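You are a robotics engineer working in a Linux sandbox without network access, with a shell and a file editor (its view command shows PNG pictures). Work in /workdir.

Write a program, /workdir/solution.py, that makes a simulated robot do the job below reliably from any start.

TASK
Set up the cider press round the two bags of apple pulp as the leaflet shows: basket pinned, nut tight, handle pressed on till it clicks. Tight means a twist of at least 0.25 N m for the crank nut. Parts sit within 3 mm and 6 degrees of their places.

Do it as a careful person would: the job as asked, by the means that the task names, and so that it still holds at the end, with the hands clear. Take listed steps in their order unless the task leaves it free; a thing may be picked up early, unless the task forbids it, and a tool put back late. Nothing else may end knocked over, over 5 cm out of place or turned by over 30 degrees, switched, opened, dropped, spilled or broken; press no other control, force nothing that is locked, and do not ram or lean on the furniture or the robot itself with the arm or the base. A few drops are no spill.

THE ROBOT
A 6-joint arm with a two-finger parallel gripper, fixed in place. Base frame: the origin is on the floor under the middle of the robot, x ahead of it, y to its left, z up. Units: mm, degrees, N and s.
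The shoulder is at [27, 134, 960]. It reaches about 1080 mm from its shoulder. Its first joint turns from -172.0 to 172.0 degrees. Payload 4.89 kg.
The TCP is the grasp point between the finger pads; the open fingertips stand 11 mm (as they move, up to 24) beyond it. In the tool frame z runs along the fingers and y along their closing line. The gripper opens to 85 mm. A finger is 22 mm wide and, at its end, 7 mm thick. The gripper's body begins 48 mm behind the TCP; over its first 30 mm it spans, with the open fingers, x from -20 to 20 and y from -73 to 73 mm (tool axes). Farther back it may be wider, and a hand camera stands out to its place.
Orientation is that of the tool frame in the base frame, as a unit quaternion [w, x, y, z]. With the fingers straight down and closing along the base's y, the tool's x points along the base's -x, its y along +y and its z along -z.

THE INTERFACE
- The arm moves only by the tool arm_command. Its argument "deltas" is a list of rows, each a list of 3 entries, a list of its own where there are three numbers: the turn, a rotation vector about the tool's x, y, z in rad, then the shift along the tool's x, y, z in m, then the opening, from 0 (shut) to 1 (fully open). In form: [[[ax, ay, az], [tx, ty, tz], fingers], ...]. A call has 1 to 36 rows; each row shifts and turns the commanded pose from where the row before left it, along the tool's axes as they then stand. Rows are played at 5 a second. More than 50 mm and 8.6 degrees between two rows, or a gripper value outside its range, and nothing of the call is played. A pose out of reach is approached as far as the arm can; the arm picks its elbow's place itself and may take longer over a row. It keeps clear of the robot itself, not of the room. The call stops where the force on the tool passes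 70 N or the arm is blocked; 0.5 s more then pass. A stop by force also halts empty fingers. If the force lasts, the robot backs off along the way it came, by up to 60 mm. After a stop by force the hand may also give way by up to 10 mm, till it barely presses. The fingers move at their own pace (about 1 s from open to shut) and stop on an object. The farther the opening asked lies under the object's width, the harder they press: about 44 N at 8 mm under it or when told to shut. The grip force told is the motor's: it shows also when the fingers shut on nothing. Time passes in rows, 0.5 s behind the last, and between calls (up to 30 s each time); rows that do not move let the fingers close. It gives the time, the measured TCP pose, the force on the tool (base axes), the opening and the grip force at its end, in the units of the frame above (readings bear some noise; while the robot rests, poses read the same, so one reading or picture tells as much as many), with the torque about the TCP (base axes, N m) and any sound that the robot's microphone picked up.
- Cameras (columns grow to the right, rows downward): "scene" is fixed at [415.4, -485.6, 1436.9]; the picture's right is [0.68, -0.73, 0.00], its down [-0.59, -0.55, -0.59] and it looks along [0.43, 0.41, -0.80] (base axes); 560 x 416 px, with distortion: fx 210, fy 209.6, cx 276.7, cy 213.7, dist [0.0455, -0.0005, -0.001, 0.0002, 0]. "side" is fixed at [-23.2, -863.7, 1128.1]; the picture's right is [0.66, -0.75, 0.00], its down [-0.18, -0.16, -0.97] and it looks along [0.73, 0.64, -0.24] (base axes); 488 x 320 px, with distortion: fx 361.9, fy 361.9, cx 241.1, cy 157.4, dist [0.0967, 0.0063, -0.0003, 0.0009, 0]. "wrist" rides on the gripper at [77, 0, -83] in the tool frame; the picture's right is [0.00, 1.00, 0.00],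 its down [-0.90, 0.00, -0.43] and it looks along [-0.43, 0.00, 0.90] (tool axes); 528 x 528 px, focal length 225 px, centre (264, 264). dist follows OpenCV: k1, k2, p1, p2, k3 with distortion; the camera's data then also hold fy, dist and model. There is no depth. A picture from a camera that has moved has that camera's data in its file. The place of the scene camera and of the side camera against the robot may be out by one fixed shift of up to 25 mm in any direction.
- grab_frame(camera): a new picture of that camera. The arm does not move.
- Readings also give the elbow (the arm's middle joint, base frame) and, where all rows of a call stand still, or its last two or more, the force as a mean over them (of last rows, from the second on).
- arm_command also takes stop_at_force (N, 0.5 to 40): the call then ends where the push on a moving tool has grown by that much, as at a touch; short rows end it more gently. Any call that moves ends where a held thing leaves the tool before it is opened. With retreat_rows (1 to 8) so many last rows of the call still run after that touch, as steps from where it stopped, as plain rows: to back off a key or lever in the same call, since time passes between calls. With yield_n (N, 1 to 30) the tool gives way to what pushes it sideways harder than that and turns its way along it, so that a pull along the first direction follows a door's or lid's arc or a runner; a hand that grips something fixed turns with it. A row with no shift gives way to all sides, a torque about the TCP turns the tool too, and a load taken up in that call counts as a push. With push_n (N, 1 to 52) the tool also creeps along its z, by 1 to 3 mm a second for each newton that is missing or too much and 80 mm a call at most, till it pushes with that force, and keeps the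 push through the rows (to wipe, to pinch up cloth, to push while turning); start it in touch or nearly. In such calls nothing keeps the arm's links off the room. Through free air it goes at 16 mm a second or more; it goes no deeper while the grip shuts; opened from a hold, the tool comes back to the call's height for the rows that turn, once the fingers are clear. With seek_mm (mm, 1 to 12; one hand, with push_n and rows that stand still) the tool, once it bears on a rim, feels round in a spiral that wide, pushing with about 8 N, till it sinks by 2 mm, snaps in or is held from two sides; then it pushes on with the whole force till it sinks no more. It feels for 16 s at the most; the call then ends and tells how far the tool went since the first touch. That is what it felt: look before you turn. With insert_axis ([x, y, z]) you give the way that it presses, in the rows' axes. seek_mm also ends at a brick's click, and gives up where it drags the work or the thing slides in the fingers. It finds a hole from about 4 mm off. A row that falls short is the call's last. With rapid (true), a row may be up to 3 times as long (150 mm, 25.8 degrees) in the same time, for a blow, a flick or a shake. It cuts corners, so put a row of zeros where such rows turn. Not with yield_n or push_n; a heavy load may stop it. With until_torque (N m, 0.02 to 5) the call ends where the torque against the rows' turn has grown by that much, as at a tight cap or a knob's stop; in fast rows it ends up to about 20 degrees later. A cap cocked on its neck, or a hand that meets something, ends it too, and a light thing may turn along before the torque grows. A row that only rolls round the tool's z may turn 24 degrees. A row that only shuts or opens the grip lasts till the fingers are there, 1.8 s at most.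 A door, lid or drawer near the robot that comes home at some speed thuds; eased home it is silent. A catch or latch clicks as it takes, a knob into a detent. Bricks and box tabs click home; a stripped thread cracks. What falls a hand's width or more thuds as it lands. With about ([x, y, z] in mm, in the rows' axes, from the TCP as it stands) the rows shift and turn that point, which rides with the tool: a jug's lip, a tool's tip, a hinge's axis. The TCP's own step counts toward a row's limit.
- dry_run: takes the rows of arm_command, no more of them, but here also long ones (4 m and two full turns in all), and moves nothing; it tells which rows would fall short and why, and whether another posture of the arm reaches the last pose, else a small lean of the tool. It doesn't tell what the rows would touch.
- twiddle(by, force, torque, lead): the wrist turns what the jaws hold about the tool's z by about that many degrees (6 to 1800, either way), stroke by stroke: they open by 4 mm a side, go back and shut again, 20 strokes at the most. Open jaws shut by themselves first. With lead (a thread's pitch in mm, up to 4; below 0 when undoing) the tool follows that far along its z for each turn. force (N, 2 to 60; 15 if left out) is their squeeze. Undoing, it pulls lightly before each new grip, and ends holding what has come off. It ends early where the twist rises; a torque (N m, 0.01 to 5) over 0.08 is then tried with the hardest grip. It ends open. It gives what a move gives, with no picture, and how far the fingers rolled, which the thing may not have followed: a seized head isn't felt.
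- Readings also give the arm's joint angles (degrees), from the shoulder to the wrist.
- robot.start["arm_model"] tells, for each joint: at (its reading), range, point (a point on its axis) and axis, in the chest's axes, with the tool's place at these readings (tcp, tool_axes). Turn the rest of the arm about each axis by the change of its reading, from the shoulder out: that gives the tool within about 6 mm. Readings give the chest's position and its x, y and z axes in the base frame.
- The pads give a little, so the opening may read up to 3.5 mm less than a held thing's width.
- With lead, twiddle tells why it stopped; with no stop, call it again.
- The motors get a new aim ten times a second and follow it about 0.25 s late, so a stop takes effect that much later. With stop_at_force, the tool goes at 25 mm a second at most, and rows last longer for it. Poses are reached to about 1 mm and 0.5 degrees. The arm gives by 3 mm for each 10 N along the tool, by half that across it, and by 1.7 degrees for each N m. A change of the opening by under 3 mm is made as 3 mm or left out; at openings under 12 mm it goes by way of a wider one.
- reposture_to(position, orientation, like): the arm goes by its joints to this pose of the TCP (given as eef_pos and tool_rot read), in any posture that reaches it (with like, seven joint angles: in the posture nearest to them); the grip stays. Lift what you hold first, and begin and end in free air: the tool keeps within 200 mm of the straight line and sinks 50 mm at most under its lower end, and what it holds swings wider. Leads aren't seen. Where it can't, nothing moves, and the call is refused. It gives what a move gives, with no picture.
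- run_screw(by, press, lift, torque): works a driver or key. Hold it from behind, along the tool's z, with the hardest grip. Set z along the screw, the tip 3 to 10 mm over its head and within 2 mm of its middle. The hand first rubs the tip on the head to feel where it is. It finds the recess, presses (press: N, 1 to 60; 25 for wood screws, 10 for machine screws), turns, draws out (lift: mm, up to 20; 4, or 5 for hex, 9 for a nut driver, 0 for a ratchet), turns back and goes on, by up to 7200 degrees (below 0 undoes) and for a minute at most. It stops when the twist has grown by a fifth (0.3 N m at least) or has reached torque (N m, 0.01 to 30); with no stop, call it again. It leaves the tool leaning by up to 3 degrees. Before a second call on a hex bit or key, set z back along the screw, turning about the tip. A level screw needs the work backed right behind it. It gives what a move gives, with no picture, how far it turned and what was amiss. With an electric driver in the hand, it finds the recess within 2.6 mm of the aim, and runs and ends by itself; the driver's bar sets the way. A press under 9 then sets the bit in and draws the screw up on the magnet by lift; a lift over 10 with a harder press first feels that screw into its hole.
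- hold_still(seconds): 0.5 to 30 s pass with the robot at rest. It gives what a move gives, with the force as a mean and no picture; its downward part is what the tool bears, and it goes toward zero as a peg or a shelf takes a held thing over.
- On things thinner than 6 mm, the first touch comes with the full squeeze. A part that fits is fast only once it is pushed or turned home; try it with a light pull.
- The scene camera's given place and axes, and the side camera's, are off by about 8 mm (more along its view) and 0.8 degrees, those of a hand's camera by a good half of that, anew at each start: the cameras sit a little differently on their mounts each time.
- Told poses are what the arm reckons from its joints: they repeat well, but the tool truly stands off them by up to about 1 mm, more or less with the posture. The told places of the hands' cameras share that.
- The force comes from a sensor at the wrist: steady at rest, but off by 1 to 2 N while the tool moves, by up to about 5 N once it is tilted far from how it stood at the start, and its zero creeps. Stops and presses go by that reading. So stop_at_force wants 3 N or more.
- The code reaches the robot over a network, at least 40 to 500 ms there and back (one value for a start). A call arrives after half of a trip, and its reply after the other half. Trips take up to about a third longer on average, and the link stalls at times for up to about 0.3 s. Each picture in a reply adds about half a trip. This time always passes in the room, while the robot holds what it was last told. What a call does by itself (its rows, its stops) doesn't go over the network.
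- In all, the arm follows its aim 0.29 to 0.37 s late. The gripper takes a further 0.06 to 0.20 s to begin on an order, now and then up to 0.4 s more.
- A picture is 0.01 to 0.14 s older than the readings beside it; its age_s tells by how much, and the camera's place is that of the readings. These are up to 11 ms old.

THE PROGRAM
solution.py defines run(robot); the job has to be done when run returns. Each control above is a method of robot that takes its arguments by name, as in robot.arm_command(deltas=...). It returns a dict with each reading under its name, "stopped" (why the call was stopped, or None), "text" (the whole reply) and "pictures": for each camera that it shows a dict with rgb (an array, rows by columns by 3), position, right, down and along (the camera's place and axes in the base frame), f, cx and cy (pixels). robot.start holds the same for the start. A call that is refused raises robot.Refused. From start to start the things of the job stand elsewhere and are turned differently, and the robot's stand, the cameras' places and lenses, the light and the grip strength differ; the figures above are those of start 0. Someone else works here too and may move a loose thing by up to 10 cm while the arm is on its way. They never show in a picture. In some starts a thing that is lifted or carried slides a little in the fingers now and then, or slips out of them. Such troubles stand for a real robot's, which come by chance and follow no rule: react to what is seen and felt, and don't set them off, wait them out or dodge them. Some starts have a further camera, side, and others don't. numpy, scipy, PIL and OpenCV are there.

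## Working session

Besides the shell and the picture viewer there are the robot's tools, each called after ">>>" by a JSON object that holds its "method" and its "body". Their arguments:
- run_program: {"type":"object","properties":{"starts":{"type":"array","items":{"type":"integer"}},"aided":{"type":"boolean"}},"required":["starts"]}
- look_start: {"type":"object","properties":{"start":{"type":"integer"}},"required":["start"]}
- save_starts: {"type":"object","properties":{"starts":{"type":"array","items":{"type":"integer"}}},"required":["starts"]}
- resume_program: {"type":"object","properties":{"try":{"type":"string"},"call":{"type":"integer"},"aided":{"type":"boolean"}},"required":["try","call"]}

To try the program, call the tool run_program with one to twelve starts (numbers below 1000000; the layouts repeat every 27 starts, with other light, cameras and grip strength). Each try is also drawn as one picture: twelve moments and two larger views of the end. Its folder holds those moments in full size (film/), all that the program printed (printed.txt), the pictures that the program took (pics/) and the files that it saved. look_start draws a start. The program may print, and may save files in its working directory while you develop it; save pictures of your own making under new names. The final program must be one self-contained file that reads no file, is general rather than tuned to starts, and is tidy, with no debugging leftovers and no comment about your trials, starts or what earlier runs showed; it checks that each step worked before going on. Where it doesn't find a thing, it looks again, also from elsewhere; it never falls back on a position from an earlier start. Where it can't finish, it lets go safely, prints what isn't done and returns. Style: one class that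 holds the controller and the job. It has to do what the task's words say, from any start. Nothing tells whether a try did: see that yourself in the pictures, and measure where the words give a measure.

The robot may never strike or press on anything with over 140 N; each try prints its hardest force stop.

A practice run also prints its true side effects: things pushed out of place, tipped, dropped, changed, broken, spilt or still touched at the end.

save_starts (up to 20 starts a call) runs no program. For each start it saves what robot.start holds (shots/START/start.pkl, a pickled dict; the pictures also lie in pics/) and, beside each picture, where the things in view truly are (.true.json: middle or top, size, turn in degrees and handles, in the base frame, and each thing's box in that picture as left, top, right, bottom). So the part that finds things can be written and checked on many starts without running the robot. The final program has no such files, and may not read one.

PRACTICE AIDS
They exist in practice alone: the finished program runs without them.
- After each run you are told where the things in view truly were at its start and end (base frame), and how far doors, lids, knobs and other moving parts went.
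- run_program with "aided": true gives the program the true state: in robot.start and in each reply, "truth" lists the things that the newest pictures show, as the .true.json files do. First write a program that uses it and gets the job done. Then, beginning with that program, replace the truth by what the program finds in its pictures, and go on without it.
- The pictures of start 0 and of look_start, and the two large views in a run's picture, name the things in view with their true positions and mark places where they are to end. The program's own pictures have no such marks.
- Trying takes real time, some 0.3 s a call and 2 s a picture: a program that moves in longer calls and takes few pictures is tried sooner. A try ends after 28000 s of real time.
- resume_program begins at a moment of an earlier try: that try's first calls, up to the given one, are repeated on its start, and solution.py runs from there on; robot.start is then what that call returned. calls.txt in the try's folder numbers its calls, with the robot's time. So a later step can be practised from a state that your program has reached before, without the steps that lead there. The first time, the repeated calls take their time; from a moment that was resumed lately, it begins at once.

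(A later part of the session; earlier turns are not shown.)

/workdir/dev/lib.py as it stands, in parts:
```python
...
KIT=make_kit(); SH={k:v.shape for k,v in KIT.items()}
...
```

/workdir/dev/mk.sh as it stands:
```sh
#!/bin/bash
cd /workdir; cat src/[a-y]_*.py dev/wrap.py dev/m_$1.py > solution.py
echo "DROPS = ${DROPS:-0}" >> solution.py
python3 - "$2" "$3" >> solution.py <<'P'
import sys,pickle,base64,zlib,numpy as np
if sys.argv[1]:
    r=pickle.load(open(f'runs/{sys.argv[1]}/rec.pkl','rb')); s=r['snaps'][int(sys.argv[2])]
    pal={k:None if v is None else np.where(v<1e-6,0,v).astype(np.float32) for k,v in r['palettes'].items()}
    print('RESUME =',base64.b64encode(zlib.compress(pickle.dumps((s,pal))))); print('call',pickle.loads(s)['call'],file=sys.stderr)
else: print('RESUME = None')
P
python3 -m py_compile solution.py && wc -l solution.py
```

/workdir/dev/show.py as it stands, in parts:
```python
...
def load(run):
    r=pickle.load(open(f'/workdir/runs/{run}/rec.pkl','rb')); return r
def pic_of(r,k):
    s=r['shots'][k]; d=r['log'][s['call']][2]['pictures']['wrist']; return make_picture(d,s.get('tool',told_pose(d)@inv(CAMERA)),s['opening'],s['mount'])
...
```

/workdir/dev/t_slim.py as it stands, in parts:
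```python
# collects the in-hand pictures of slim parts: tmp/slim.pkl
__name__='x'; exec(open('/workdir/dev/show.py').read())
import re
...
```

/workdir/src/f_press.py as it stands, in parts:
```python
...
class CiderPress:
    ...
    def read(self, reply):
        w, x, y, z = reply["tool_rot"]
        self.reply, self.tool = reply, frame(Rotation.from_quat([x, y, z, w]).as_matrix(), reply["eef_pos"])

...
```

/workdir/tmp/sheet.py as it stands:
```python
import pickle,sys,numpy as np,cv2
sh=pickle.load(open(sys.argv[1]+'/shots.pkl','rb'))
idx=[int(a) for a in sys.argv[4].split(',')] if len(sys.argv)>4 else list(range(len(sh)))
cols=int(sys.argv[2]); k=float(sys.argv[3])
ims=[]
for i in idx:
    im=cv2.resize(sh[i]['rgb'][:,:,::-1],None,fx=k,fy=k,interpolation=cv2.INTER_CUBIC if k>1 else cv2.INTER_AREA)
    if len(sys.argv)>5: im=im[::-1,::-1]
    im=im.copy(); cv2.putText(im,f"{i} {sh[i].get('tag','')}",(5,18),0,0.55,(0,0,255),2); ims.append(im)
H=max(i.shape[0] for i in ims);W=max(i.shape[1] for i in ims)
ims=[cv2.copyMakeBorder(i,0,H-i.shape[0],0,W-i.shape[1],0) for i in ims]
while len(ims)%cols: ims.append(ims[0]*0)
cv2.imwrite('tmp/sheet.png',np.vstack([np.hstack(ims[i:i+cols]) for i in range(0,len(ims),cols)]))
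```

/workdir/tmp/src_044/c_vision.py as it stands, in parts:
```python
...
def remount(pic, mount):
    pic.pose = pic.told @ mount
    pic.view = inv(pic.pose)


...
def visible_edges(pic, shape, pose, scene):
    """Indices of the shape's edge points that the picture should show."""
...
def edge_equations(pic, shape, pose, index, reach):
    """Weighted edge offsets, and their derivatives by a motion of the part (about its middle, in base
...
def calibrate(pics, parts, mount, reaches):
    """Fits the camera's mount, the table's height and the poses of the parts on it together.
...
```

```bash
cd /workdir; cat runs/044_start186/pics/000_wrist.json; echo; cat runs/044_start185/pics/000_wrist.json; echo; cat runs/044_start186/pics/005_wrist.json; echo; cat dev/sheet.py; cat src/c_vision.py; cat dev/t_survey.py; cat dev/wrap.py
```

```text
{"position": [270.1, -357.2, 1132.6], "right": [-0.0025, 1.0, -0.0001], "down": [0.9027, 0.0023, 0.4301], "along": [0.4301, 0.001, -0.9027], "f": 225.4, "cx": 264.0, "cy": 264.0, "age_s": 0.043}
{"position": [367.0, 353.8, 1176.4], "right": [0.0022, 1.0, 0.0003], "down": [0.9031, -0.0021, 0.4294], "along": [0.4294, -0.0007, -0.9031], "f": 225.4, "cx": 264.0, "cy": 264.0, "age_s": 0.118}
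{"position": [420.3, -109.7, 1130.7], "right": [0.293, 0.9561, 0.0013], "down": [0.8638, -0.2653, 0.4283], "along": [0.4099, -0.1244, -0.9036], "f": 225.4, "cx": 264.0, "cy": 264.0, "age_s": 0.034}
# usage: sheet.py RUN list | sheet.py RUN k k k ...   (k = number of the picture in time order)
import sys, glob, json, os, numpy as np, cv2
d = '/workdir/runs/' + sys.argv[1]
calls = [l.split() for l in open(d + '/calls.txt') if 'grab_frame' in l]
files = sorted(glob.glob(d + '/pics/*_wrist.png'))[1:]
if sys.argv[2] == 'list':
    for k, (c, f) in enumerate(zip(calls, files)):
        if int(sys.argv[3]) <= k <= int(sys.argv[4]):
            j = json.load(open(f[:-3] + 'json')); R = np.array([j['right'], j['down'], j['along']]).T
            C = np.array([[0, -0.9029, -0.4298], [1, 0, 0], [0, -0.4298, 0.9029]]); T = R @ C.T
            print(k, 'call', c[0], c[1], 'tcp', (j['position'] - T @ (76.8, 0, -82.8)).round(), 'z', T[:, 2].round(2))
else:
    S, C = int(os.environ.get('S', 400)), int(os.environ.get('C', 4)); ims = []
    for k in map(int, sys.argv[2:]):
        im = cv2.resize(cv2.imread(files[k]), (S, S), interpolation=cv2.INTER_AREA if S < 528 else cv2.INTER_CUBIC)
        cv2.putText(im, f'{k} {calls[k][1]}s', (4, 16), 0, .55, (0, 0, 255), 2); ims.append(im)
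    ims += [ims[0] * 0] * (-len(ims) % C)
    cv2.imwrite('/workdir/tmp/s1.png', np.vstack([np.hstack(ims[i:i + C]) for i in range(0, len(ims), C)]))


# ---------------------------------------------------------------- pictures and edges

def told_pose(data):
    """The pose that a picture's data give for its camera."""
    return rigid(frame(np.array([data["right"], data["down"], data["along"]]).T, data["position"]))


def make_picture(data, tool, opening, mount):
    """A smoothed wrist picture with its camera's pose (the told one, corrected by the mount) and a mask of the hand."""
    pic = SimpleNamespace(soft=cv2.GaussianBlur(data["rgb"].astype(np.float32), (0, 0), 0.7), f=data["f"],
                          centre=np.array([data["cx"], data["cy"]]) - 0.5, told=told_pose(data), paints=None)
    remount(pic, mount)
    mask = np.zeros(data["rgb"].shape[:2], np.uint8)
    for vertices, faces in finger_solids(opening) + housing_solids()[:1]:
        seen = apply(inv(pic.pose) @ tool, vertices)
        seen[:, 2] = np.maximum(seen[:, 2], 5)
        for corners in np.round(pixels(pic, seen)[faces]).astype(np.int32):
            cv2.fillConvexPoly(mask, corners, 1)
    pic.hand = cv2.dilate(mask, np.ones((7, 7), np.uint8)) > 0
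    return pic


def remount(pic, mount):
    pic.pose = pic.told @ mount
    pic.view = inv(pic.pose)


def pixels(pic, seen):
    """Picture coordinates of points given in the camera's frame."""
    return seen[..., :2] / seen[..., 2:] * pic.f + pic.centre


def on_plane(pic, uv, height):
    """Where the rays through picture points meet a level plane (far away if they never do)."""
    xy = (np.asarray(uv, float) - pic.centre) / pic.f
    rays = np.concatenate([xy, np.ones_like(xy[..., :1])], -1) @ pic.pose[:3, :3].T
    return pic.pose[:3, 3] + rays * (height - pic.pose[2, 3]) / np.minimum(rays[..., 2:], -1e-3)


def in_view(pic, seen):
    """Which points of the camera's frame fall inside the picture and beside the hand."""
    uv = np.round(pixels(pic, np.c_[seen[:, :2], np.maximum(seen[:, 2], 1)])).astype(int)
    good = (seen[:, 2] > 20) & ((uv > 5) & (uv < np.array(pic.hand.shape[::-1]) - 6)).all(1)
    good[good] = ~pic.hand[uv[good, 1], uv[good, 0]]
    return good


def hidden(seen, placed):
    """Which points of the camera's frame lie behind any of the (shape, pose in that frame)."""
    behind = np.zeros(len(seen), bool)
    if not len(seen):
        return behind
    uv = seen[:, :2] / seen[:, 2:]
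    low, high, sight = uv.min(0), uv.max(0), unit(seen)
    for shape, pose in placed:
        middle = apply(pose, shape.middle)
        if np.min(middle @ middle - np.maximum(sight @ middle, 0) ** 2) > shape.radius ** 2:
            continue
        corners = apply(pose, shape.vertices)[shape.faces]
        facing = np.sum(shape.normals @ pose[:3, :3].T * corners[:, 0], 1) < -1e-3
        corners = corners[facing & (corners[:, :, 2].min(1) > 5)]
        flat = corners[..., :2] / corners[..., 2:]
        corners = corners[((flat.max(1) > low) & (flat.min(1) < high)).all(1)]
        if len(corners):
            to_shares = np.linalg.inv(corners.transpose(0, 2, 1)).transpose(1, 0, 2).astype(np.float32)
            share = to_shares @ seen.T.astype(np.float32)
            behind |= ((share.min(0) > 0) & (share.sum(0) > 1 + 1 / seen[:, 2])).any(0)
    return behind


def visible_edges(pic, shape, pose, scene):
    """Indices of the shape's edge points that the picture should show."""
    local = pic.view @ pose
    to_eye = inv(local)[:3, 3] - shape.points
    left, right = np.sum(shape.left * to_eye, 1) > 0, np.sum(shape.right * to_eye, 1) > 0
    seen = apply(local, shape.points)
    index = np.flatnonzero((left != right) | (shape.crease & left))
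    index = index[in_view(pic, seen[index])]
    return index[~hidden(seen[index], [(shape, local)] + [(s, pic.view @ p) for s, p in scene])]


def match_edges(pic, seen, tangents, reach):
    """Normals in the picture, offsets along them to the nearest strong edge, and those edges' weights."""
    uv = pixels(pic, seen)
    along = pixels(pic, seen + tangents * 0.1) - uv
    along /= np.linalg.norm(along, axis=1, keepdims=True) + 1e-9
    normal = along[:, ::-1] * (1, -1)
    steps = np.arange(-reach - 1.5, reach + 1.6, 0.5)
    line = uv[:, None] + normal[:, None] * steps[:, None]
    profile = sum(cv2.remap(pic.soft, (line + along[:, None] * k).astype(np.float32), None, cv2.INTER_LINEAR,
                            borderMode=cv2.BORDER_REPLICATE) for k in (-1.2, 0, 1.2)) / 3
    slope = np.linalg.norm(profile[:, 2:] - profile[:, :-2], axis=2)
    peak = (slope[:, 1:-1] >= slope[:, :-2]) & (slope[:, 1:-1] > slope[:, 2:])
    merit = peak * np.minimum(slope[:, 1:-1], 25) * np.exp(-0.5 * (steps[2:-2] / (0.7 * reach)) ** 2)
    rows, k = np.arange(len(seen)), merit.argmax(1)
    before, top, after = slope[rows, k], slope[rows, k + 1], slope[rows, k + 2]
    offset = steps[k + 2] + 0.25 * (after - before) / np.maximum(2 * top - before - after, 1e-3) * peak[rows, k]
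    return normal, offset, np.clip((top - 3) / 9, 0, 1) * peak[rows, k]


def edge_equations(pic, shape, pose, index, reach):
    """Weighted edge offsets, and their derivatives by a motion of the part (about its middle, in base
    axes) and by a motion of the camera."""
    local = pic.view @ pose
    seen = apply(local, shape.points[index])
    normal, offset, weight = match_edges(pic, seen, shape.tangents[index] @ local[:3, :3].T, reach)
    pull = np.c_[normal, -np.sum(normal * seen[:, :2], 1) / seen[:, 2]] * pic.f / seen[:, 2:]
    in_base = pull @ pic.pose[:3, :3].T
    lever = (shape.points[index] - shape.middle) @ pose[:3, :3].T
    return (offset, weight / (1 + (offset / (reach / 4)) ** 2),
            np.c_[in_base, np.cross(lever, in_base)], -np.c_[pull, np.cross(seen, pull)])


def moved(shape, pose, motion):
    middle = apply(pose, shape.middle)
    return rigid(shift(*middle) @ twist(motion) @ shift(*-middle) @ pose)


def freedom(shifts, turns, axes=np.eye(3)):
    """Stiffness of a pose that may be off by about so many mm and degrees along the given axes."""
    both = np.kron(np.eye(2), axes)
    return both @ np.diag(1 / np.r_[shifts, np.radians(turns)] ** 2) @ both.T * 4


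ON_TABLE = freedom((30, 30, 0.1), (0.05, 0.05, 30))
ANYHOW = freedom((15, 15, 15), (25, 25, 25))


def fit(pics, shape, pose, stiffness, scene=(), reaches=(6, 4, 3, 2, 2)):
    """Moves the pose till the model's edges lie on the pictures'. Returns the pose, the share of edge
    points that then match, and how many were in view."""
    total = np.zeros(6)
    if shape.round:
        spin = np.r_[0, 0, 0, pose[:3, 2]]
        stiffness = stiffness + 1e8 * np.outer(spin, spin)
    for step, reach in enumerate(reaches):
        if step % 2 == 0:
            shown = [(pic, visible_edges(pic, shape, pose, scene)) for pic in pics]
        terms = [edge_equations(pic, shape, pose, index, reach)[:3] for pic, index in shown if len(index)]
        if not terms:
            return pose, 0.0, 0
        offset, weight, rows = (np.concatenate(t) for t in zip(*terms))
        motion = np.linalg.solve(stiffness + rows.T @ (rows * weight[:, None]),
                                 rows.T @ (weight * offset) - stiffness @ total)
        total += motion
        pose = moved(shape, pose, motion)
    return pose, float(np.mean(weight)), len(weight)


def refit(pics, shape, pose, firm, loose, scene, guesses=()):
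    """A fit close to the pose, or a wider one if that is clearly better."""
    close = fit(pics, shape, pose, firm, scene, (5, 3, 3, 2, 2))
    fits = [fit(pics, shape, guess, loose, scene, (12, 9, 6, 4, 3, 2, 2)) for guess in [pose, *guesses]]
    wide = max(((found, quality * min(1, count / (close[2] + 1)), count) for found, quality, count in fits),
               key=lambda f: f[1])
    NOTE("refit %.2f %.2f" % (close[1], wide[1]), close[2], wide[2], "%.1f %.1f" % (gap(shape, close[0], pose), gap(shape, wide[0], pose)))
    return wide if wide[1] > max(0.3, close[1] + 0.07) else close


def calibrate(pics, parts, mount, reaches):
    """Fits the camera's mount, the table's height and the poses of the parts on it together.
    Returns the mount and how far the table is higher than was thought."""
    rise = 0.0
    for reach in reaches:
        size = 7 + 3 * len(parts)
        matrix, vector = np.diag([0.1] * 3 + [1e3] * 3 + [0.01] + [0.01, 0.01, 10] * len(parts)), np.zeros(size)
        for (k, part), pic in product(enumerate(parts), pics):
            index = visible_edges(pic, part.kind.shape, part.pose,
                                  [(p.kind.shape, p.pose) for p in parts if p is not part])
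            if len(index):
                offset, weight, by_part, by_camera = edge_equations(pic, part.kind.shape, part.pose, index, reach)
                rows, columns = np.c_[by_camera, by_part[:, [2, 0, 1, 5]]], np.r_[0:7, 7 + 3 * k:10 + 3 * k]
                matrix[np.ix_(columns, columns)] += rows.T @ (rows * weight[:, None])
                vector[columns] += rows.T @ (weight * offset)
        step = np.linalg.solve(matrix, vector)
        mount, rise = mount @ twist(step[:6]), rise + step[6]
        for part, (x, y, yaw) in zip(parts, step[7:].reshape(-1, 3)):
            part.pose = moved(part.kind.shape, part.pose, np.array([x, y, step[6], 0, 0, yaw]))
        for pic in pics:
            remount(pic, mount)
    return mount, rise
# replays the survey on recorded pictures; reports against the truth
exec(open('/workdir/dev/lib.py').read())
def NOTE(*a):
    if os.environ.get('V'): print(*a)
class Replay(CiderPress):
    def __init__(s,r):
        super().__init__(SimpleNamespace(start=r['log'][0][2])); s.r=r; s.k=0; s.pics=[]
    def play(s,*a,**k): return True
    def travel(s,*a): pass
    def circle(s,*a): return [s.look() for _ in range(4)]
    def relocate(s,lost): pass
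    def look(s):
        sh=s.r['shots'][min(s.k,len(s.r['shots'])-1)]; s.k+=1
        pic=make_picture(s.r['log'][sh['call']][2]['pictures']['wrist'],sh['opening'],s.mount); s.tool=pic.told@inv(CAMERA); s.pics.append(pic); return pic
def truths(r,n=45):
    th={}
    for _,_,o in r['log'][:n]:
        for t in o.get('truth') or []:
            if not any(k[0]==t['name'] and np.linalg.norm(np.subtract(k[1],t['centre']))<8 for k in th): th[t['name'],tuple(t['centre'])]=t
    return list(th.values())
def check(c,r):
    out=[]; T=truths(r)
    for t in c.things:
        if t.kind.name in('stand','leaflet'):
            if t.pose is None: out.append('no '+t.kind.name)
            continue
        if t.pose is None: out.append('MISSING '+t.kind.name); continue
        same=[x for x in T if NAMES.get(x['name'])==t.kind.name]
        if not same: continue
        x=min(same,key=lambda x:np.linalg.norm(apply(t.pose,t.kind.shape.middle)[:2]-x['centre'][:2]))
        d=np.linalg.norm(apply(t.pose,t.kind.shape.middle)[:2]-x['centre'][:2])
        a=0 if t.kind.name in('grid','plate') else wrapped(heading(t.pose[:,2 if t.kind.name in('pin','handle') else 0])-x['yaw']+{'pin':90,'handle':180}.get(t.kind.name,0),180 if t.kind.name=='block' else 360)
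        if d>3 or abs(a)>6: out.append('WRONG %s %.0f %.0f m%.2f'%(t.kind.name,d,a,getattr(t,'merit',0)))
    return out
if __name__=='__main__':
  for d in sys.argv[1:]:
    r=pickle.load(open(f'/workdir/runs/{d}/rec.pkl','rb')); c=Replay(r); t0=time.time()
    c.survey(); m=sorted((t.merit,t.kind.name) for t in c.things if hasattr(t,'merit'))[:3]
    pickle.dump(dict(things=[(t.kind.name,t.pose) for t in c.things],table=c.table,area=c.area,mount=c.mount,middle=c.middle,pal=dict(background=c.background,**{n:k.shape.palette for n,k in c.kit.items()})),open(f'/workdir/tmp/world_{d}.pkl','wb'))
    print(d,'table %.1f'%c.table,check(c,r),' '.join('%s %.2f'%(n,v) for v,n in m),'%.0fs'%(time.time()-t0),flush=True)
  import resource; print('peak MB',resource.getrusage(0).ru_maxrss//1024)


import pickle, time, traceback, sys
np.set_printoptions(precision=1, suppress=True, linewidth=170)
class Recorder:
    def __init__(s, robot):
        s.r, s.start, s.Refused, s.log, s.truth, s.out = robot, robot.start, robot.Refused, [('start', {}, robot.start)], None, open('log.txt', 'w')
        s.t = 0
    def __getattr__(s, name):
        def call(**k):
            o = getattr(s.r, name)(**k)
            s.log.append((name, k, o))
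            if o.get('truth') is not None: s.truth = o['truth']
            if 'time' in o: s.t = o['time']
            if name != 'grab_frame':
                opt = {a: b for a, b in k.items() if a != 'deltas'}
                s.note('   ', name[:3], len(k.get('deltas', [])), opt or '', *o.get('eef_pos'), 'F', *o.get('contact_force'), 'T', o.get('wrist_torque')[2], 'o', o.get('opening'), o.get('finger_force'), 'q7', o['joint angles'][-1] if 'joint angles' in o else '', (o.get('stopped') or '')[11:45], *[l for l in o.get('text', '').split('chest axes')[-1].split('\n')[1:] if not l.startswith('stopped in')])
            else: s.note('    pic', sum(n == 'grab_frame' for n, _, _ in s.log) - 1)
            return o
        return call
    def note(s, *a):
        print('%3d %5.1f' % (len(s.log) - 1, s.t), *a, file=s.out, flush=True)
class Traced(CiderPress):
    shots = []
    def look(self):
        pic = super().look()
        self.shots.append(dict(call=len(self.robot.log) - 1, mount=self.mount, tool=self.tool, table=self.table, opening=self.reply['opening'], things=None))
        if len(self.shots) > 1: self.shots[-2]['things'] = self.state()
        return pic
    drop_in, dice = None, None
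    def take(self, thing, grasp):
        self.drop_in = None
        ok = super().take(thing, grasp)
        self.dice = self.dice or np.random.default_rng(int(self.robot.start['pictures']['wrist']['rgb'].sum()))
        if ok and self.dice.random() < DROPS: self.drop_in = int(self.dice.integers(6, 45))
        return ok
    def screw(self, nut):
        self.drop_in = None
        return super().screw(nut)
    def play(self, poses, **k):
        if self.shots and self.shots[-1]['things'] is None: self.shots[-1]['after'] = self.shots[-1].get('after') or self.state()
        if self.held is not None and self.drop_in is not None:
            if len(poses) > self.drop_in:
                n, self.drop_in, jaws = self.drop_in, None, self.jaws
                if n and not super().play(poses[:n], **k): return False
                NOTE('INJECTED DROP')
                self.set_jaws(self.held.width + 10); self.play([self.aim] * 2); self.set_jaws(jaws)
                return super().play(poses[n:], **k)
            self.drop_in -= len(poses)
        return super().play(poses, **k)
    snaps = []
    KEEP = ('pan_home', 'camera', 'camera_readings', 'mount', 'table', 'middle', 'area', 'aim', 'jaws', 'clicks')
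    def advance(self, step):
        NOTE('snap', len(self.snaps))
        self.snaps.append(pickle.dumps(dict(call=len(self.robot.log) - 1, things=[{a: (b.name if a == 'kind' else b and [s is b for s in self.steps].index(True) if a == 'step' else b) for a, b in vars(t).items()} for t in self.things],
            **{a: getattr(self, a) for a in self.KEEP})))
        return super().advance(step)
    def palettes(self):
        return dict(background=self.background, **{n: k.shape.palette for n, k in self.kit.items()})
    def survey(self):
        if not RESUME:
            super().survey(); self.first = self.state()
            print('table %.1f' % self.table, [t.kind.name for t in self.things if t.pose is None])
            return
        import base64, zlib
        snap, pal = pickle.loads(zlib.decompress(base64.b64decode(RESUME)))
        self.restore(pickle.loads(snap), pal)
    def restore(self, d, pal):
        for a in self.KEEP: setattr(self, a, d[a])
        for x in d['things']:
            t = self.add(x['kind']); vars(t).update({a: b for a, b in x.items() if a not in ('kind', 'step')})
            if x['step'] is not None: t.step = self.steps[x['step']]; t.step.thing = t
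        self.pan, self.background = self.things[0], pal['background']
        for n, k in self.kit.items(): k.shape.palette = pal[n]
    def state(self):
        return [(t.kind.name, None if t.pose is None else t.pose.copy()) for t in self.things]
def NOTE(*a): REC.note(*a)
def run(robot):
    global REC
    REC = Recorder(robot); c = Traced(REC); t0 = time.time()
    try: main(c)
    except Exception: traceback.print_exc(file=sys.stdout)
    pickle.dump(dict(log=REC.log, shots=c.shots, things=c.state(), mount=c.mount, table=c.table, area=c.area, snaps=c.snaps, palettes=c.palettes(), survey=getattr(c, "first", None)), open('rec.pkl', 'wb'))
    print('real %.0f cpu %.0f calls %d pics %d' % (time.time() - t0, time.process_time(), len(REC.log), len(c.shots)))
```

```bash
cd /workdir; dev/mk.sh job; python3 dev/sheet.py 044_start186 2 5 7 9 12 14 16 19 21 23 26 30
```

```text
2218 solution.py
```

View /workdir/tmp/s1.png

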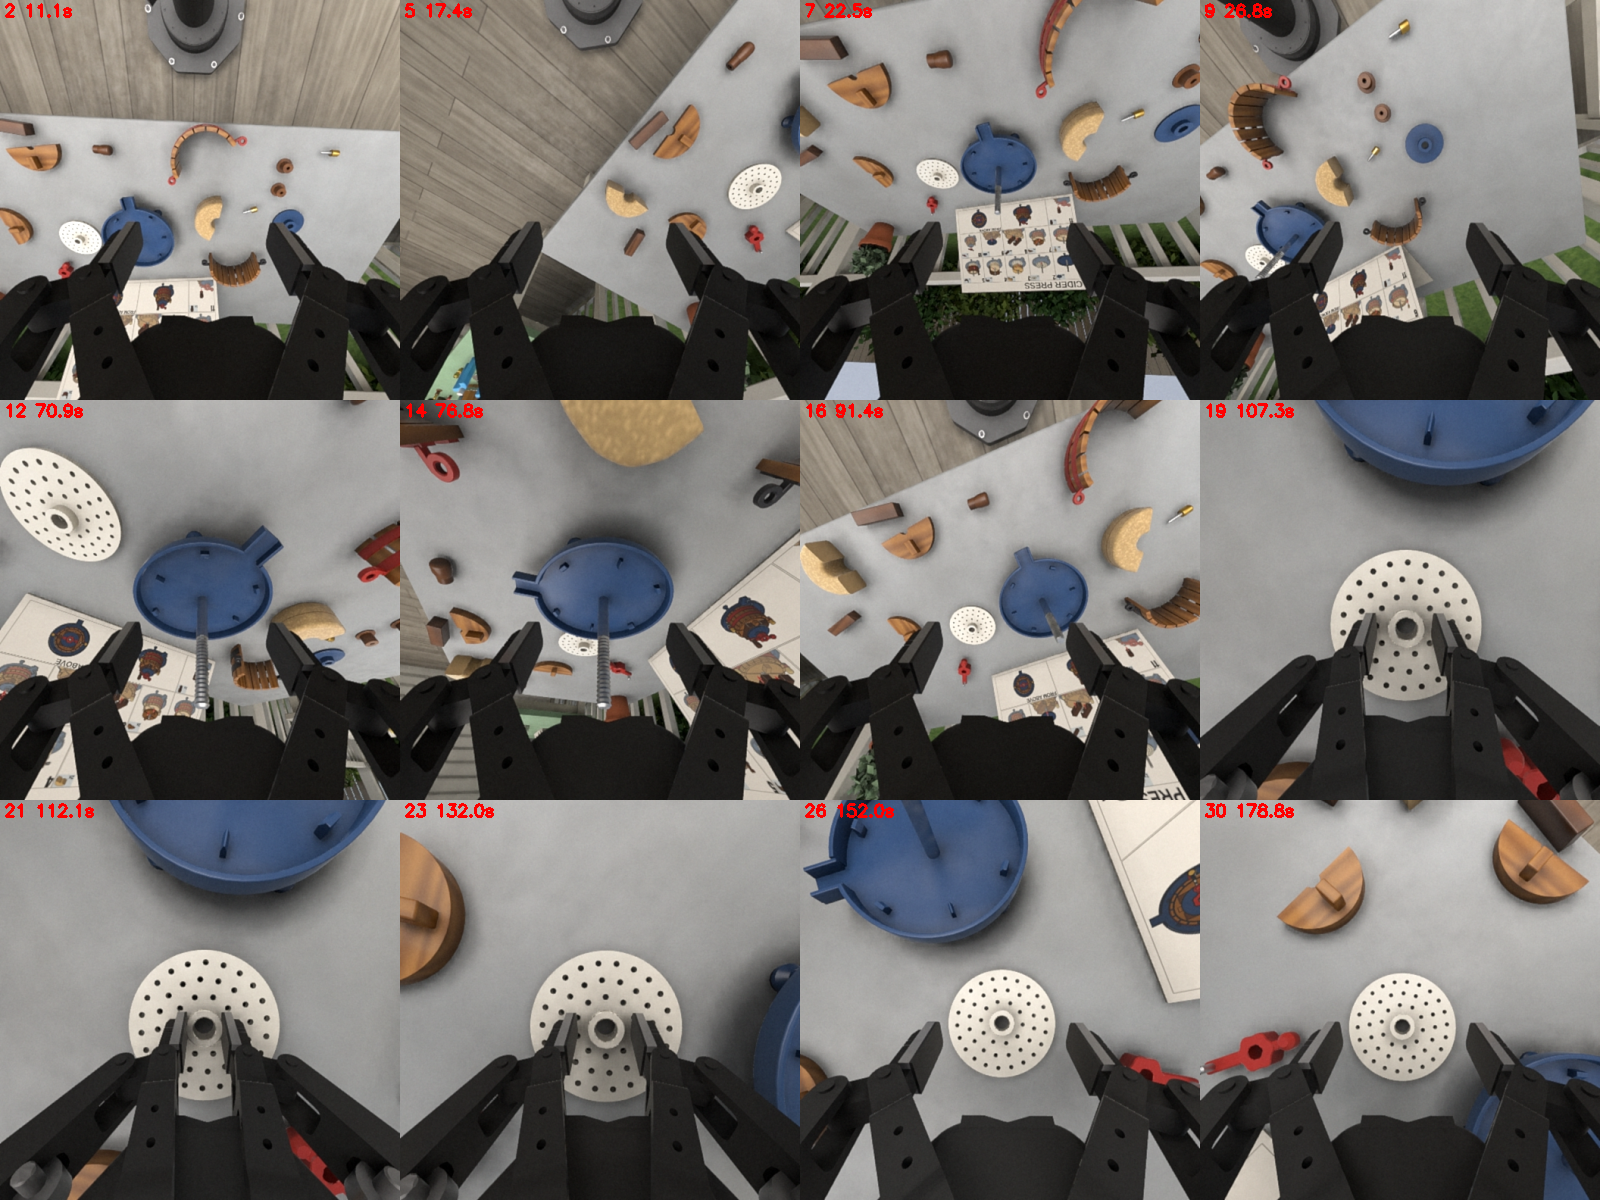

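>>> {"method": "run_program", "body": {"starts": [186]}}

```text
start 186: the program ran to its end; ended at 1322 s after 907 calls; force stops 0; side effects: none; picture: runs/045_start186/film.png
truly, at the start (base frame, mm): press pan middle [434.0, -576.0, 820.0], turned -128.0 degrees; drain grid middle [338.0, -737.0, 746.0], turned -135.0 degrees; apple pulp bag middle [517.0, -412.0, 761.0], turned 123.0 degrees; apple pulp bag middle [17.0, -729.0, 761.0], turned 141.0 degrees; black basket half middle [696.0, -468.0, 770.0], turned -131.0 degrees; red basket half middle [378.0, -310.0, 770.0], turned 77.0 degrees; basket pin middle [590.0, -323.0, 743.0], turned 157.0 degrees; basket pin middle [587.0, -106.0, 743.0], turned 134.0 degrees; pressing board middle [151.0, -601.0, 750.0], turned -128.0 degrees; pressing board middle [200.0, -827.0, 750.0], turned -40.0 degrees; press block middle [79.0, -577.0, 747.0], turned -52.0 degrees; press block middle [43.0, -872.0, 747.0], turned -29.0 degrees; thrust plate middle [694.0, -270.0, 745.0], turned -44.0 degrees; crank nut middle [378.0, -892.0, 750.0], turned -67.0 degrees; crank handle middle [242.0, -472.0, 746.0], turned -136.0 degrees
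truly, at the end (base frame, mm): press pan middle [434.0, -575.0, 820.0], turned -128.0 degrees; drain grid middle [443.0, -583.0, 782.0], turned -25.0 degrees; apple pulp bag middle [421.0, -564.0, 805.0], turned 54.0 degrees; apple pulp bag middle [466.0, -599.0, 805.0], turned -128.0 degrees; black basket half middle [469.0, -601.0, 806.0], turned -127.0 degrees; red basket half middle [589.0, -397.0, 774.0], turned 121.0 degrees; basket pin middle [491.0, -346.0, 743.0], turned 165.0 degrees; basket pin middle [471.0, -343.0, 743.0], turned 11.0 degrees; pressing board middle [222.0, -658.0, 750.0], turned 180.0 degrees; pressing board middle [200.0, -827.0, 750.0], turned -40.0 degrees; press block middle [79.0, -577.0, 747.0], turned -52.0 degrees; press block middle [43.0, -872.0, 747.0], turned -29.0 degrees; thrust plate middle [694.0, -270.0, 745.0], turned -44.0 degrees; crank nut middle [378.0, -892.0, 750.0], turned -67.0 degrees; crank handle middle [242.0, -472.0, 746.0], turned -136.0 degrees
Looking again for: black half.
table 733.6 []
Looking again for: grid.
The grid has slipped out of the fingers.
Looking again for: grid.
Looking again for: board.
Looking again for: pin.
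Looking again for: pin.
The red half has slipped out of the fingers.
Looking again for: red half.
Stopped: the black half can't be taken where it lies.
Not in place: front bag, red basket half, left pin, right pin, back board, front board, left block, right block, thrust plate, crank nut, crank handle.
real 1559 cpu 145 calls 908 pics 256
```

```bash
cd /workdir; cat dev/lg.sh; head -150 runs/045_start186/log.txt | grep -v '   arm' | head -90; cat dev/show.py; python3 - <<'P'
exec(open('/workdir/dev/lib.py').read())
import glob
for d in sorted(glob.glob('runs/04*/rec.pkl'))+sorted(glob.glob('runs/03[0-4]*/rec.pkl'))[-6:]:
    r=pickle.load(open(d,'rb')); m=r['mount']
    print(d, 'table %.1f'%r['table'], m[:3,3].round(1), np.degrees(Rotation.from_matrix(m[:3,:3]).as_rotvec()).round(2))
P
```

```text
#!/bin/bash
# usage: lg.sh RUN from to [a]   log lines of those calls; a = with arm calls
awk -v a=$2 -v b=$3 '$1>=a && $1<=b' /workdir/runs/$1/log.txt | grep -v "refit\|snap [0-9]" | { if [ -z "$4" ]; then grep -v "    arm "; else cat; fi; } | sed -E 's/^ *([0-9]+) +[0-9.]+ +/\1 /; s/  +/ /g; s/\[ /[/g; s/ \]/]/g' | awk '/ pic [0-9]+$/{p=" #"$3; next} {print $0 p; p=""}' | cut -c1-150
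  2   3.9     pic 0
  4   8.7     pic 1
  6  11.0     pic 2
  8  13.2     pic 3
 10  15.3     pic 4
 12  17.2     pic 5
 14  20.0     pic 6
 16  22.3     pic 7
 18  24.4     pic 8
 20  26.6     pic 9
 22  29.5     pic 10
 22  29.5 turned [68. 46. 39. 39. 42. 44. 42. 44. 47. 47. 49. 49. 56. 46. 44. 44. 45. 45. 44. 44. 45. 44. 40. 48.]
 25  67.4     pic 11
 27  70.6     pic 12
 29  73.5     pic 13
 31  76.6     pic 14
 33  79.2     pic 15
 33  79.2 relocate ['black half']
 35  90.3     pic 16
 37  92.4     pic 17
 37  92.4 found [(0, array([-248.,  130.,   35.]), array([-0.,  0.,  1.]))]
 37  92.4 snap 0
 37  92.4 ===== drain grid cost 2.5 lean 25 w 26 [-2.9 -5.  36.1] False
 39  99.5     pic 18
 39  99.5 confirm grid 0.48 0.39 287 2.4
 39  99.5 confirm board 0.00 0.00 0 0.0
 39  99.5 confirm nut 0.00 0.00 0 0.0
 43 104.7     pic 19
 43 104.7 at grasp 0.43 214 [-0.3  0.2  0. ] 0.0 tool off [-0.5  0.7  1.6]
 44 106.8 width 26 25.2
 46 108.1     pic 20
 46 108.1 refit 0.33 0.67 188 187 0.6 3.3
 46 108.1 in hand 0.67 (0.43; 0) 187 [ 1.3 -1.6 -2.6] [0.2 0.4 0.1]
 46 108.1 landing [0. 0. 0.] 0
 48 112.1     pic 21
 48 112.1 refit 0.73 0.73 187 187 0.5 0.8
 48 112.1 in hand 0.73 (0.67; 0) 187 [ 0.  -0.2  0. ] [-0.3 -0.1 -0.1]
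 48 112.1 pan 0.39 68 [ 0.7 -0.   0. ] -0.01
 50 115.0 lowered [0 0] [  0.6   0.1 136.1]
 52 116.1     pic 22
 52 116.1 refit 0.73 0.73 187 187 0.4 0.7
 52 116.1 in hand 0.73 (0.73; 0) 187 [-0.  -0.2 -0. ] [-0.2 -0.1 -0.1]
 52 116.1 pan 0.37 75 [ 0.5 -0.4  0. ] 0.08
 54 119.2 lowered [0 0] [ -0.6  -1.3 123.9]
 56 120.2     pic 23
 56 120.2 refit 0.76 0.77 178 179 0.6 0.8
 56 120.2 in hand 0.76 (0.73; 0) 178 [ 0.  -0.3  0. ] [-0.3 -0.2 -0.1]
 56 120.2 pan 0.37 107 [ 0.2 -0.6  0. ] 0.29
 59 123.8 lowered [1.3 0. ] [ -1.5  -1.4 127.5]
 61 124.9     pic 24
 61 124.9 refit 0.73 0.74 185 185 0.7 0.9
 61 124.9 in hand 0.73 (0.76; 0) 185 [ 0.  -0.4  0. ] [-0.3 -0.2 -0.1]
 61 124.9 pan 0.33 96 [ 0.7  0.1 -0. ] 0.05
 63 127.5 lowered [-1.3  0. ] [  0.2  -1.1 126.9]
 65 128.6     pic 25
 65 128.6 refit 0.76 0.78 181 181 0.6 0.8
 65 128.6 in hand 0.76 (0.73; 0) 181 [ 0.  -0.3  0. ] [-0.3 -0.3 -0.1]
 65 128.6 pan 0.34 108 [ 0.3 -0.4  0. ] 0.26
 68 132.1 lowered [0.  1.3] [ -0.5  -2.1 130. ]
 70 133.2     pic 26
 70 133.2 refit 0.70 0.72 187 187 0.6 0.9
 70 133.2 in hand 0.70 (0.76; 0) 187 [ 0.  -0.3  0. ] [-0.3 -0.3 -0.1]
 70 133.2 pan 0.29 100 [ 0.8  0.1 -0. ] -0.10
 73 138.1 lowered [-0.  -1.3] [-0.3 -0.6 99.8]
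 75 139.2     pic 27
 75 139.2 refit 0.65 0.68 150 149 0.5 1.1
 75 139.2 in hand 0.65 (0.70; 0) 150 [ 0.1 -0.3  0.1] [-0.1 -0.2 -0.1]
 75 139.2 pan 0.47 217 [ 0.3 -0.5  0. ] 0.30
 77 141.7 lowered [1.7 1.7] [ -2.5  -2.5 102.6]
 79 142.8     pic 28
 79 142.8 refit 0.65 0.66 156 153 0.4 1.0
 79 142.8 in hand 0.65 (0.65; 0) 156 [ 0.1 -0.2  0. ] [-0.2 -0.1 -0.1]
 79 142.8 pan 0.44 215 [ 0.2 -0.5  0. ] -0.19
 81 149.8 lowered [-1.7 -1.7] [1.4 0.2 2.8]
 83 150.9     pic 29
 83 150.9 refit 0.67 0.72 134 134 0.3 0.8
 83 150.9 in hand 0.67 (0.65; 0) 134 [ 0.2 -0.2  0.1] [-0.1  0.2 -0. ]
 83 150.9 pan 0.32 381 [ 0.2 -0.   0. ] 0.06
 86 154.3 lowered [-1.7  1.7] [ 0.7 -2.   7. ]
 88 155.4     pic 30
 88 155.4 refit 0.69 0.72 141 140 0.3 0.6
 88 155.4 in hand 0.69 (0.67; 0) 141 [ 0.2 -0.1  0.1] [-0.   0.2 -0. ]
 88 155.4 pan 0.30 379 [-0.1 -0.2  0. ] 0.15
 91 159.0 lowered [ 1.7 -1.7] [-1.5 -0.   8.8]
 93 164.6 landing [0. 0. 0.] 0
 96 169.4     pic 31
# usage: show.py RUN pic[:kind] ...   overlays of the believed poses on the pictures
exec(open('/workdir/dev/lib.py').read())
def load(run):
    r=pickle.load(open(f'/workdir/runs/{run}/rec.pkl','rb')); return r
def pic_of(r,k):
    s=r['shots'][k]; d=r['log'][s['call']][2]['pictures']['wrist']; return make_picture(d,s.get('tool',told_pose(d)@inv(CAMERA)),s['opening'],s['mount'])
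if __name__=='__main__':
    r=load(sys.argv[1]); ims=[]; size=int(os.environ.get('S',420))
    for a in sys.argv[2:]:
        k,_,kind=a.partition(':'); s=r['shots'][int(k)]; pic=pic_of(r,int(k))
        st=[(n,p) for n,p in (s.get('after') or s['things'] or r['things']) if p is not None and n!='leaflet']
        c=None
        if kind:
            tool=pic.told@inv(CAMERA); c=min((i for i,(n,p) in enumerate(st) if n.startswith(kind)),key=lambda i:distance(st[i][1],tool))
        im=overlay(pic,[(SH[n],p) for n,p in st],c,size); cv2.putText(im,a,(4,16),0,.55,(0,0,255),2); ims.append(im)
    sheet(ims,min(len(ims),int(os.environ.get('C',3))))
runs/040_start178/rec.pkl table 734.6 [ 0.2  2.7 -4.1] [-0.03  0.34  0.61]
runs/040_start181/rec.pkl table 734.7 [-5.6  1.3 -5.3] [-0.    0.06  0.46]
runs/041_start178/rec.pkl table 734.6 [ 0.   2.6 -4.1] [-0.02  0.35  0.62]
runs/042_start178/rec.pkl table 734.8 [ 0.1  2.8 -4.2] [-0.01  0.34  0.6 ]
runs/043_start178/rec.pkl table 734.6 [ 0.2  2.7 -4.1] [-0.02  0.34  0.6 ]
runs/045_start186/rec.pkl table 733.6 [-5.1 11.4  0.6] [-0.32 -0.07 -0.28]
runs/034_start151/rec.pkl table 735.3 [ 3.  -0.4  0.7] [ 0.17 -0.14  0.25]
runs/034_start154/rec.pkl table 734.2 [  1.1  -1.2 -16.6] [ 0.01 -0.06  0.08]
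```

```bash
cd /workdir; cat dev/lib.py | head -40; S=528 python3 dev/show.py 045_start186 7 12 14 19 22 29; ls -t tmp/*.png | head -2
```

```text
import glob,pickle,sys,time
exec(''.join(open(f).read() for f in sorted(glob.glob('/workdir/src/[a-y]_*.py'))))
np.set_printoptions(precision=2,suppress=True,linewidth=170)
import os
CAMERA = frame(np.array([[0, -0.9029, -0.4298], [1, 0, 0], [0, -0.4298, 0.9029]]), (76.8, 0, -82.8))
KIT=make_kit(); SH={k:v.shape for k,v in KIT.items()}
make_kit=lambda:KIT
NAMES={'press pan':'pan','drain grid':'grid','apple pulp bag':'bag','black basket half':'black half','red basket half':'red half','basket pin':'pin','pressing board':'board','press block':'block','thrust plate':'plate','crank nut':'nut','crank handle':'handle','leaflet':'leaflet'}
def truth_pose(t):
    k=NAMES[t['name']]; m=SH[k].middle.copy()
    if k=='pan': m[2]=85.5
    if k=='leaflet': return shift(*t['centre'][:2],735)@turn('z',t['yaw']+90)@shift(-19,0,0)
    return shift(*t['centre'])@turn('z',t['yaw'])@(turn('y',t['tilt']) if t['tilt']>30 else np.eye(4))@shift(*-m)
def overlay(pic,items,crop=None,size=400):
    pts=[pixels(pic,apply(pic.view@P,S.points[visible_edges(pic,S,P,[x for x in items if x[1] is not P])])) for S,P in items]
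    if crop is None: c=np.array([264,230.]); h=264
    else:
        uv=pts[crop] if len(pts[crop]) else np.array([[164,164],[364,364.]]); c=(uv.min(0)+uv.max(0))/2; h=max(35,(uv.max(0)-uv.min(0)).max()/2+12)
    k=size/2/h; M=np.array([[k,0,size/2-k*c[0]],[0,k,size/2-k*c[1]]])
    im=cv2.warpAffine(pic.soft[:,:,::-1],M,(size,size),flags=cv2.INTER_CUBIC); im=(255*np.clip(im/230,0,1)**.75).astype(np.uint8)
    for j,uv in enumerate(pts):
        for u in uv@M[:,:2].T+M[:,2]: cv2.circle(im,tuple(np.round(u*16).astype(int)),10,(0,255,0) if j==crop or crop is None else (255,255,0),-1,cv2.LINE_AA,4)
    return np.ascontiguousarray(im[::-1,::-1])
def sheet(ims,cols,name='/workdir/tmp/s1.png'):
    ims=list(ims)
    while len(ims)%cols: ims.append(ims[0]*0)
    cv2.imwrite(name,np.vstack([np.hstack(ims[i:i+cols]) for i in range(0,len(ims),cols)]))
tmp/s1.png
tmp/s2.png
```

View /workdir/tmp/s1.png

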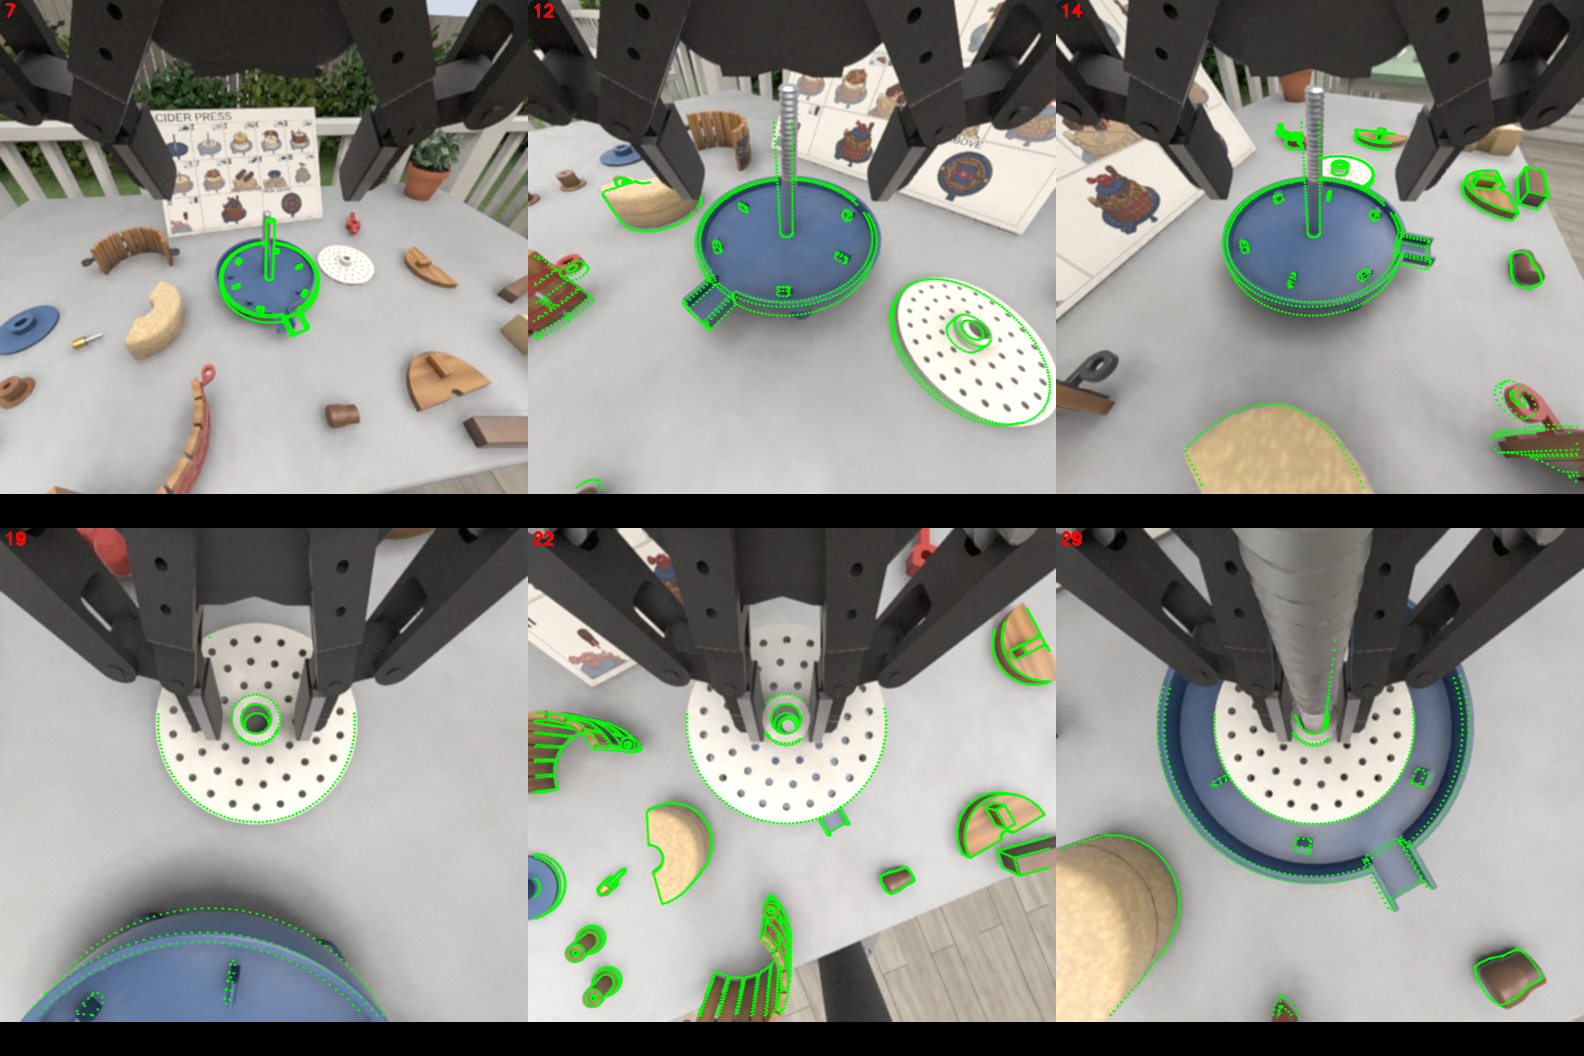

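```bash
cd /workdir; cat > dev/t_cal.py <<'P'
exec(open('/workdir/dev/show.py').read().split("if __name__")[0])
r=load(sys.argv[1]); pics=[pic_of(r,k) for k in range(1,16)]
def rep(tag,parts,mount,table):
    q=[]
    for p in parts:
        sc=[(o.kind.shape,o.pose) for o in parts if o is not p]
        w=[edge_equations(pic,p.kind.shape,p.pose,i,2)[1] for pic in pics for i in [visible_edges(pic,p.kind.shape,p.pose,sc)] if len(i)]
        q.append(np.concatenate(w).mean())
    print(tag,'table %.1f'%table,mount[:3,3].round(1),np.degrees(Rotation.from_matrix(mount[:3,:3]).as_rotvec()).round(2),'q %.2f'%np.mean(q),np.round(q,2),flush=True)
parts=[SimpleNamespace(kind=KIT[n],pose=p.copy()) for n,p in r['survey'] if p is not None and n!='leaflet']
mount=r['mount']; table=r['table']
for pic in pics: remount(pic,mount)
print([p.kind.name for p in parts])
rep('as run',parts,mount,table)
for reaches in [(12,12,12),(8,8,8),(6,6,6),(4,4,4),(3,3,2,2)]:
    mount,rise=calibrate(pics,parts,mount,reaches); table+=rise
    rep(str(reaches),parts,mount,table)
P
python3 dev/t_cal.py 045_start186; python3 dev/t_cal.py 040_start181
```

```text
['pan', 'red half', 'black half', 'grid', 'bag', 'bag', 'board', 'board', 'plate', 'nut', 'block', 'block', 'stand', 'stand', 'handle', 'pin', 'pin']
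as run table 733.6 [-5.1 11.4  0.6] [-0.32 -0.07 -0.28] q 0.45 [0.38 0.37 0.35 0.46 0.61 0.47 0.48 0.54 0.45 0.48 0.61 0.55 0.27 0.2  0.46 0.48 0.43]
(12, 12, 12) table 734.7 [-2.2  9.9  2. ] [-0.57 -0.48 -0.35] q 0.61 [0.51 0.44 0.46 0.62 0.68 0.58 0.67 0.65 0.58 0.56 0.66 0.66 0.66 0.7  0.69 0.6  0.59]
(8, 8, 8) table 734.9 [-2.   9.9  2.1] [-0.57 -0.51 -0.35] q 0.62 [0.51 0.53 0.47 0.64 0.68 0.6  0.69 0.66 0.59 0.56 0.65 0.67 0.68 0.72 0.72 0.6  0.6 ]
(6, 6, 6) table 735.0 [-2.  10.   2.1] [-0.56 -0.51 -0.35] q 0.62 [0.5  0.55 0.47 0.66 0.68 0.61 0.69 0.67 0.59 0.56 0.65 0.68 0.68 0.71 0.72 0.6  0.61]
(4, 4, 4) table 735.1 [-2.  10.1  2.1] [-0.56 -0.51 -0.35] q 0.63 [0.5  0.56 0.47 0.66 0.68 0.61 0.69 0.66 0.59 0.56 0.65 0.68 0.68 0.72 0.73 0.61 0.62]
(3, 3, 2, 2) table 735.1 [-2.  10.1  2.1] [-0.55 -0.5  -0.35] q 0.63 [0.5  0.57 0.47 0.67 0.68 0.62 0.69 0.66 0.6  0.56 0.65 0.68 0.69 0.72 0.74 0.64 0.64]
['pan', 'red half', 'black half', 'grid', 'bag', 'bag', 'board', 'board', 'plate', 'nut', 'block', 'block', 'stand', 'stand', 'handle', 'pin', 'pin']
as run table 734.7 [-5.6  1.3 -5.3] [-0.    0.06  0.46] q 0.67 [0.56 0.63 0.63 0.7  0.65 0.54 0.72 0.73 0.69 0.64 0.69 0.71 0.76 0.75 0.76 0.64 0.61]
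(12, 12, 12) table 734.7 [-5.6  1.2 -5.4] [-0.01  0.06  0.46] q 0.66 [0.56 0.62 0.63 0.67 0.64 0.52 0.73 0.73 0.69 0.63 0.68 0.71 0.75 0.75 0.75 0.61 0.61]
(8, 8, 8) table 734.7 [-5.6  1.2 -5.4] [-0.01  0.06  0.46] q 0.67 [0.56 0.62 0.62 0.69 0.64 0.51 0.73 0.73 0.69 0.63 0.68 0.71 0.76 0.74 0.75 0.62 0.61]
(6, 6, 6) table 734.8 [-5.6  1.2 -5.4] [-0.01  0.06  0.46] q 0.67 [0.56 0.62 0.63 0.69 0.64 0.51 0.73 0.73 0.69 0.64 0.68 0.71 0.76 0.75 0.76 0.62 0.61]
(4, 4, 4) table 734.7 [-5.6  1.2 -5.3] [-0.01  0.07  0.46] q 0.67 [0.56 0.63 0.63 0.7  0.65 0.53 0.73 0.73 0.69 0.64 0.69 0.71 0.76 0.74 0.76 0.63 0.61]
(3, 3, 2, 2) table 734.7 [-5.6  1.3 -5.3] [-0.    0.06  0.46] q 0.67 [0.56 0.63 0.63 0.7  0.65 0.55 0.73 0.73 0.69 0.64 0.69 0.71 0.76 0.74 0.76 0.64 0.61]
```

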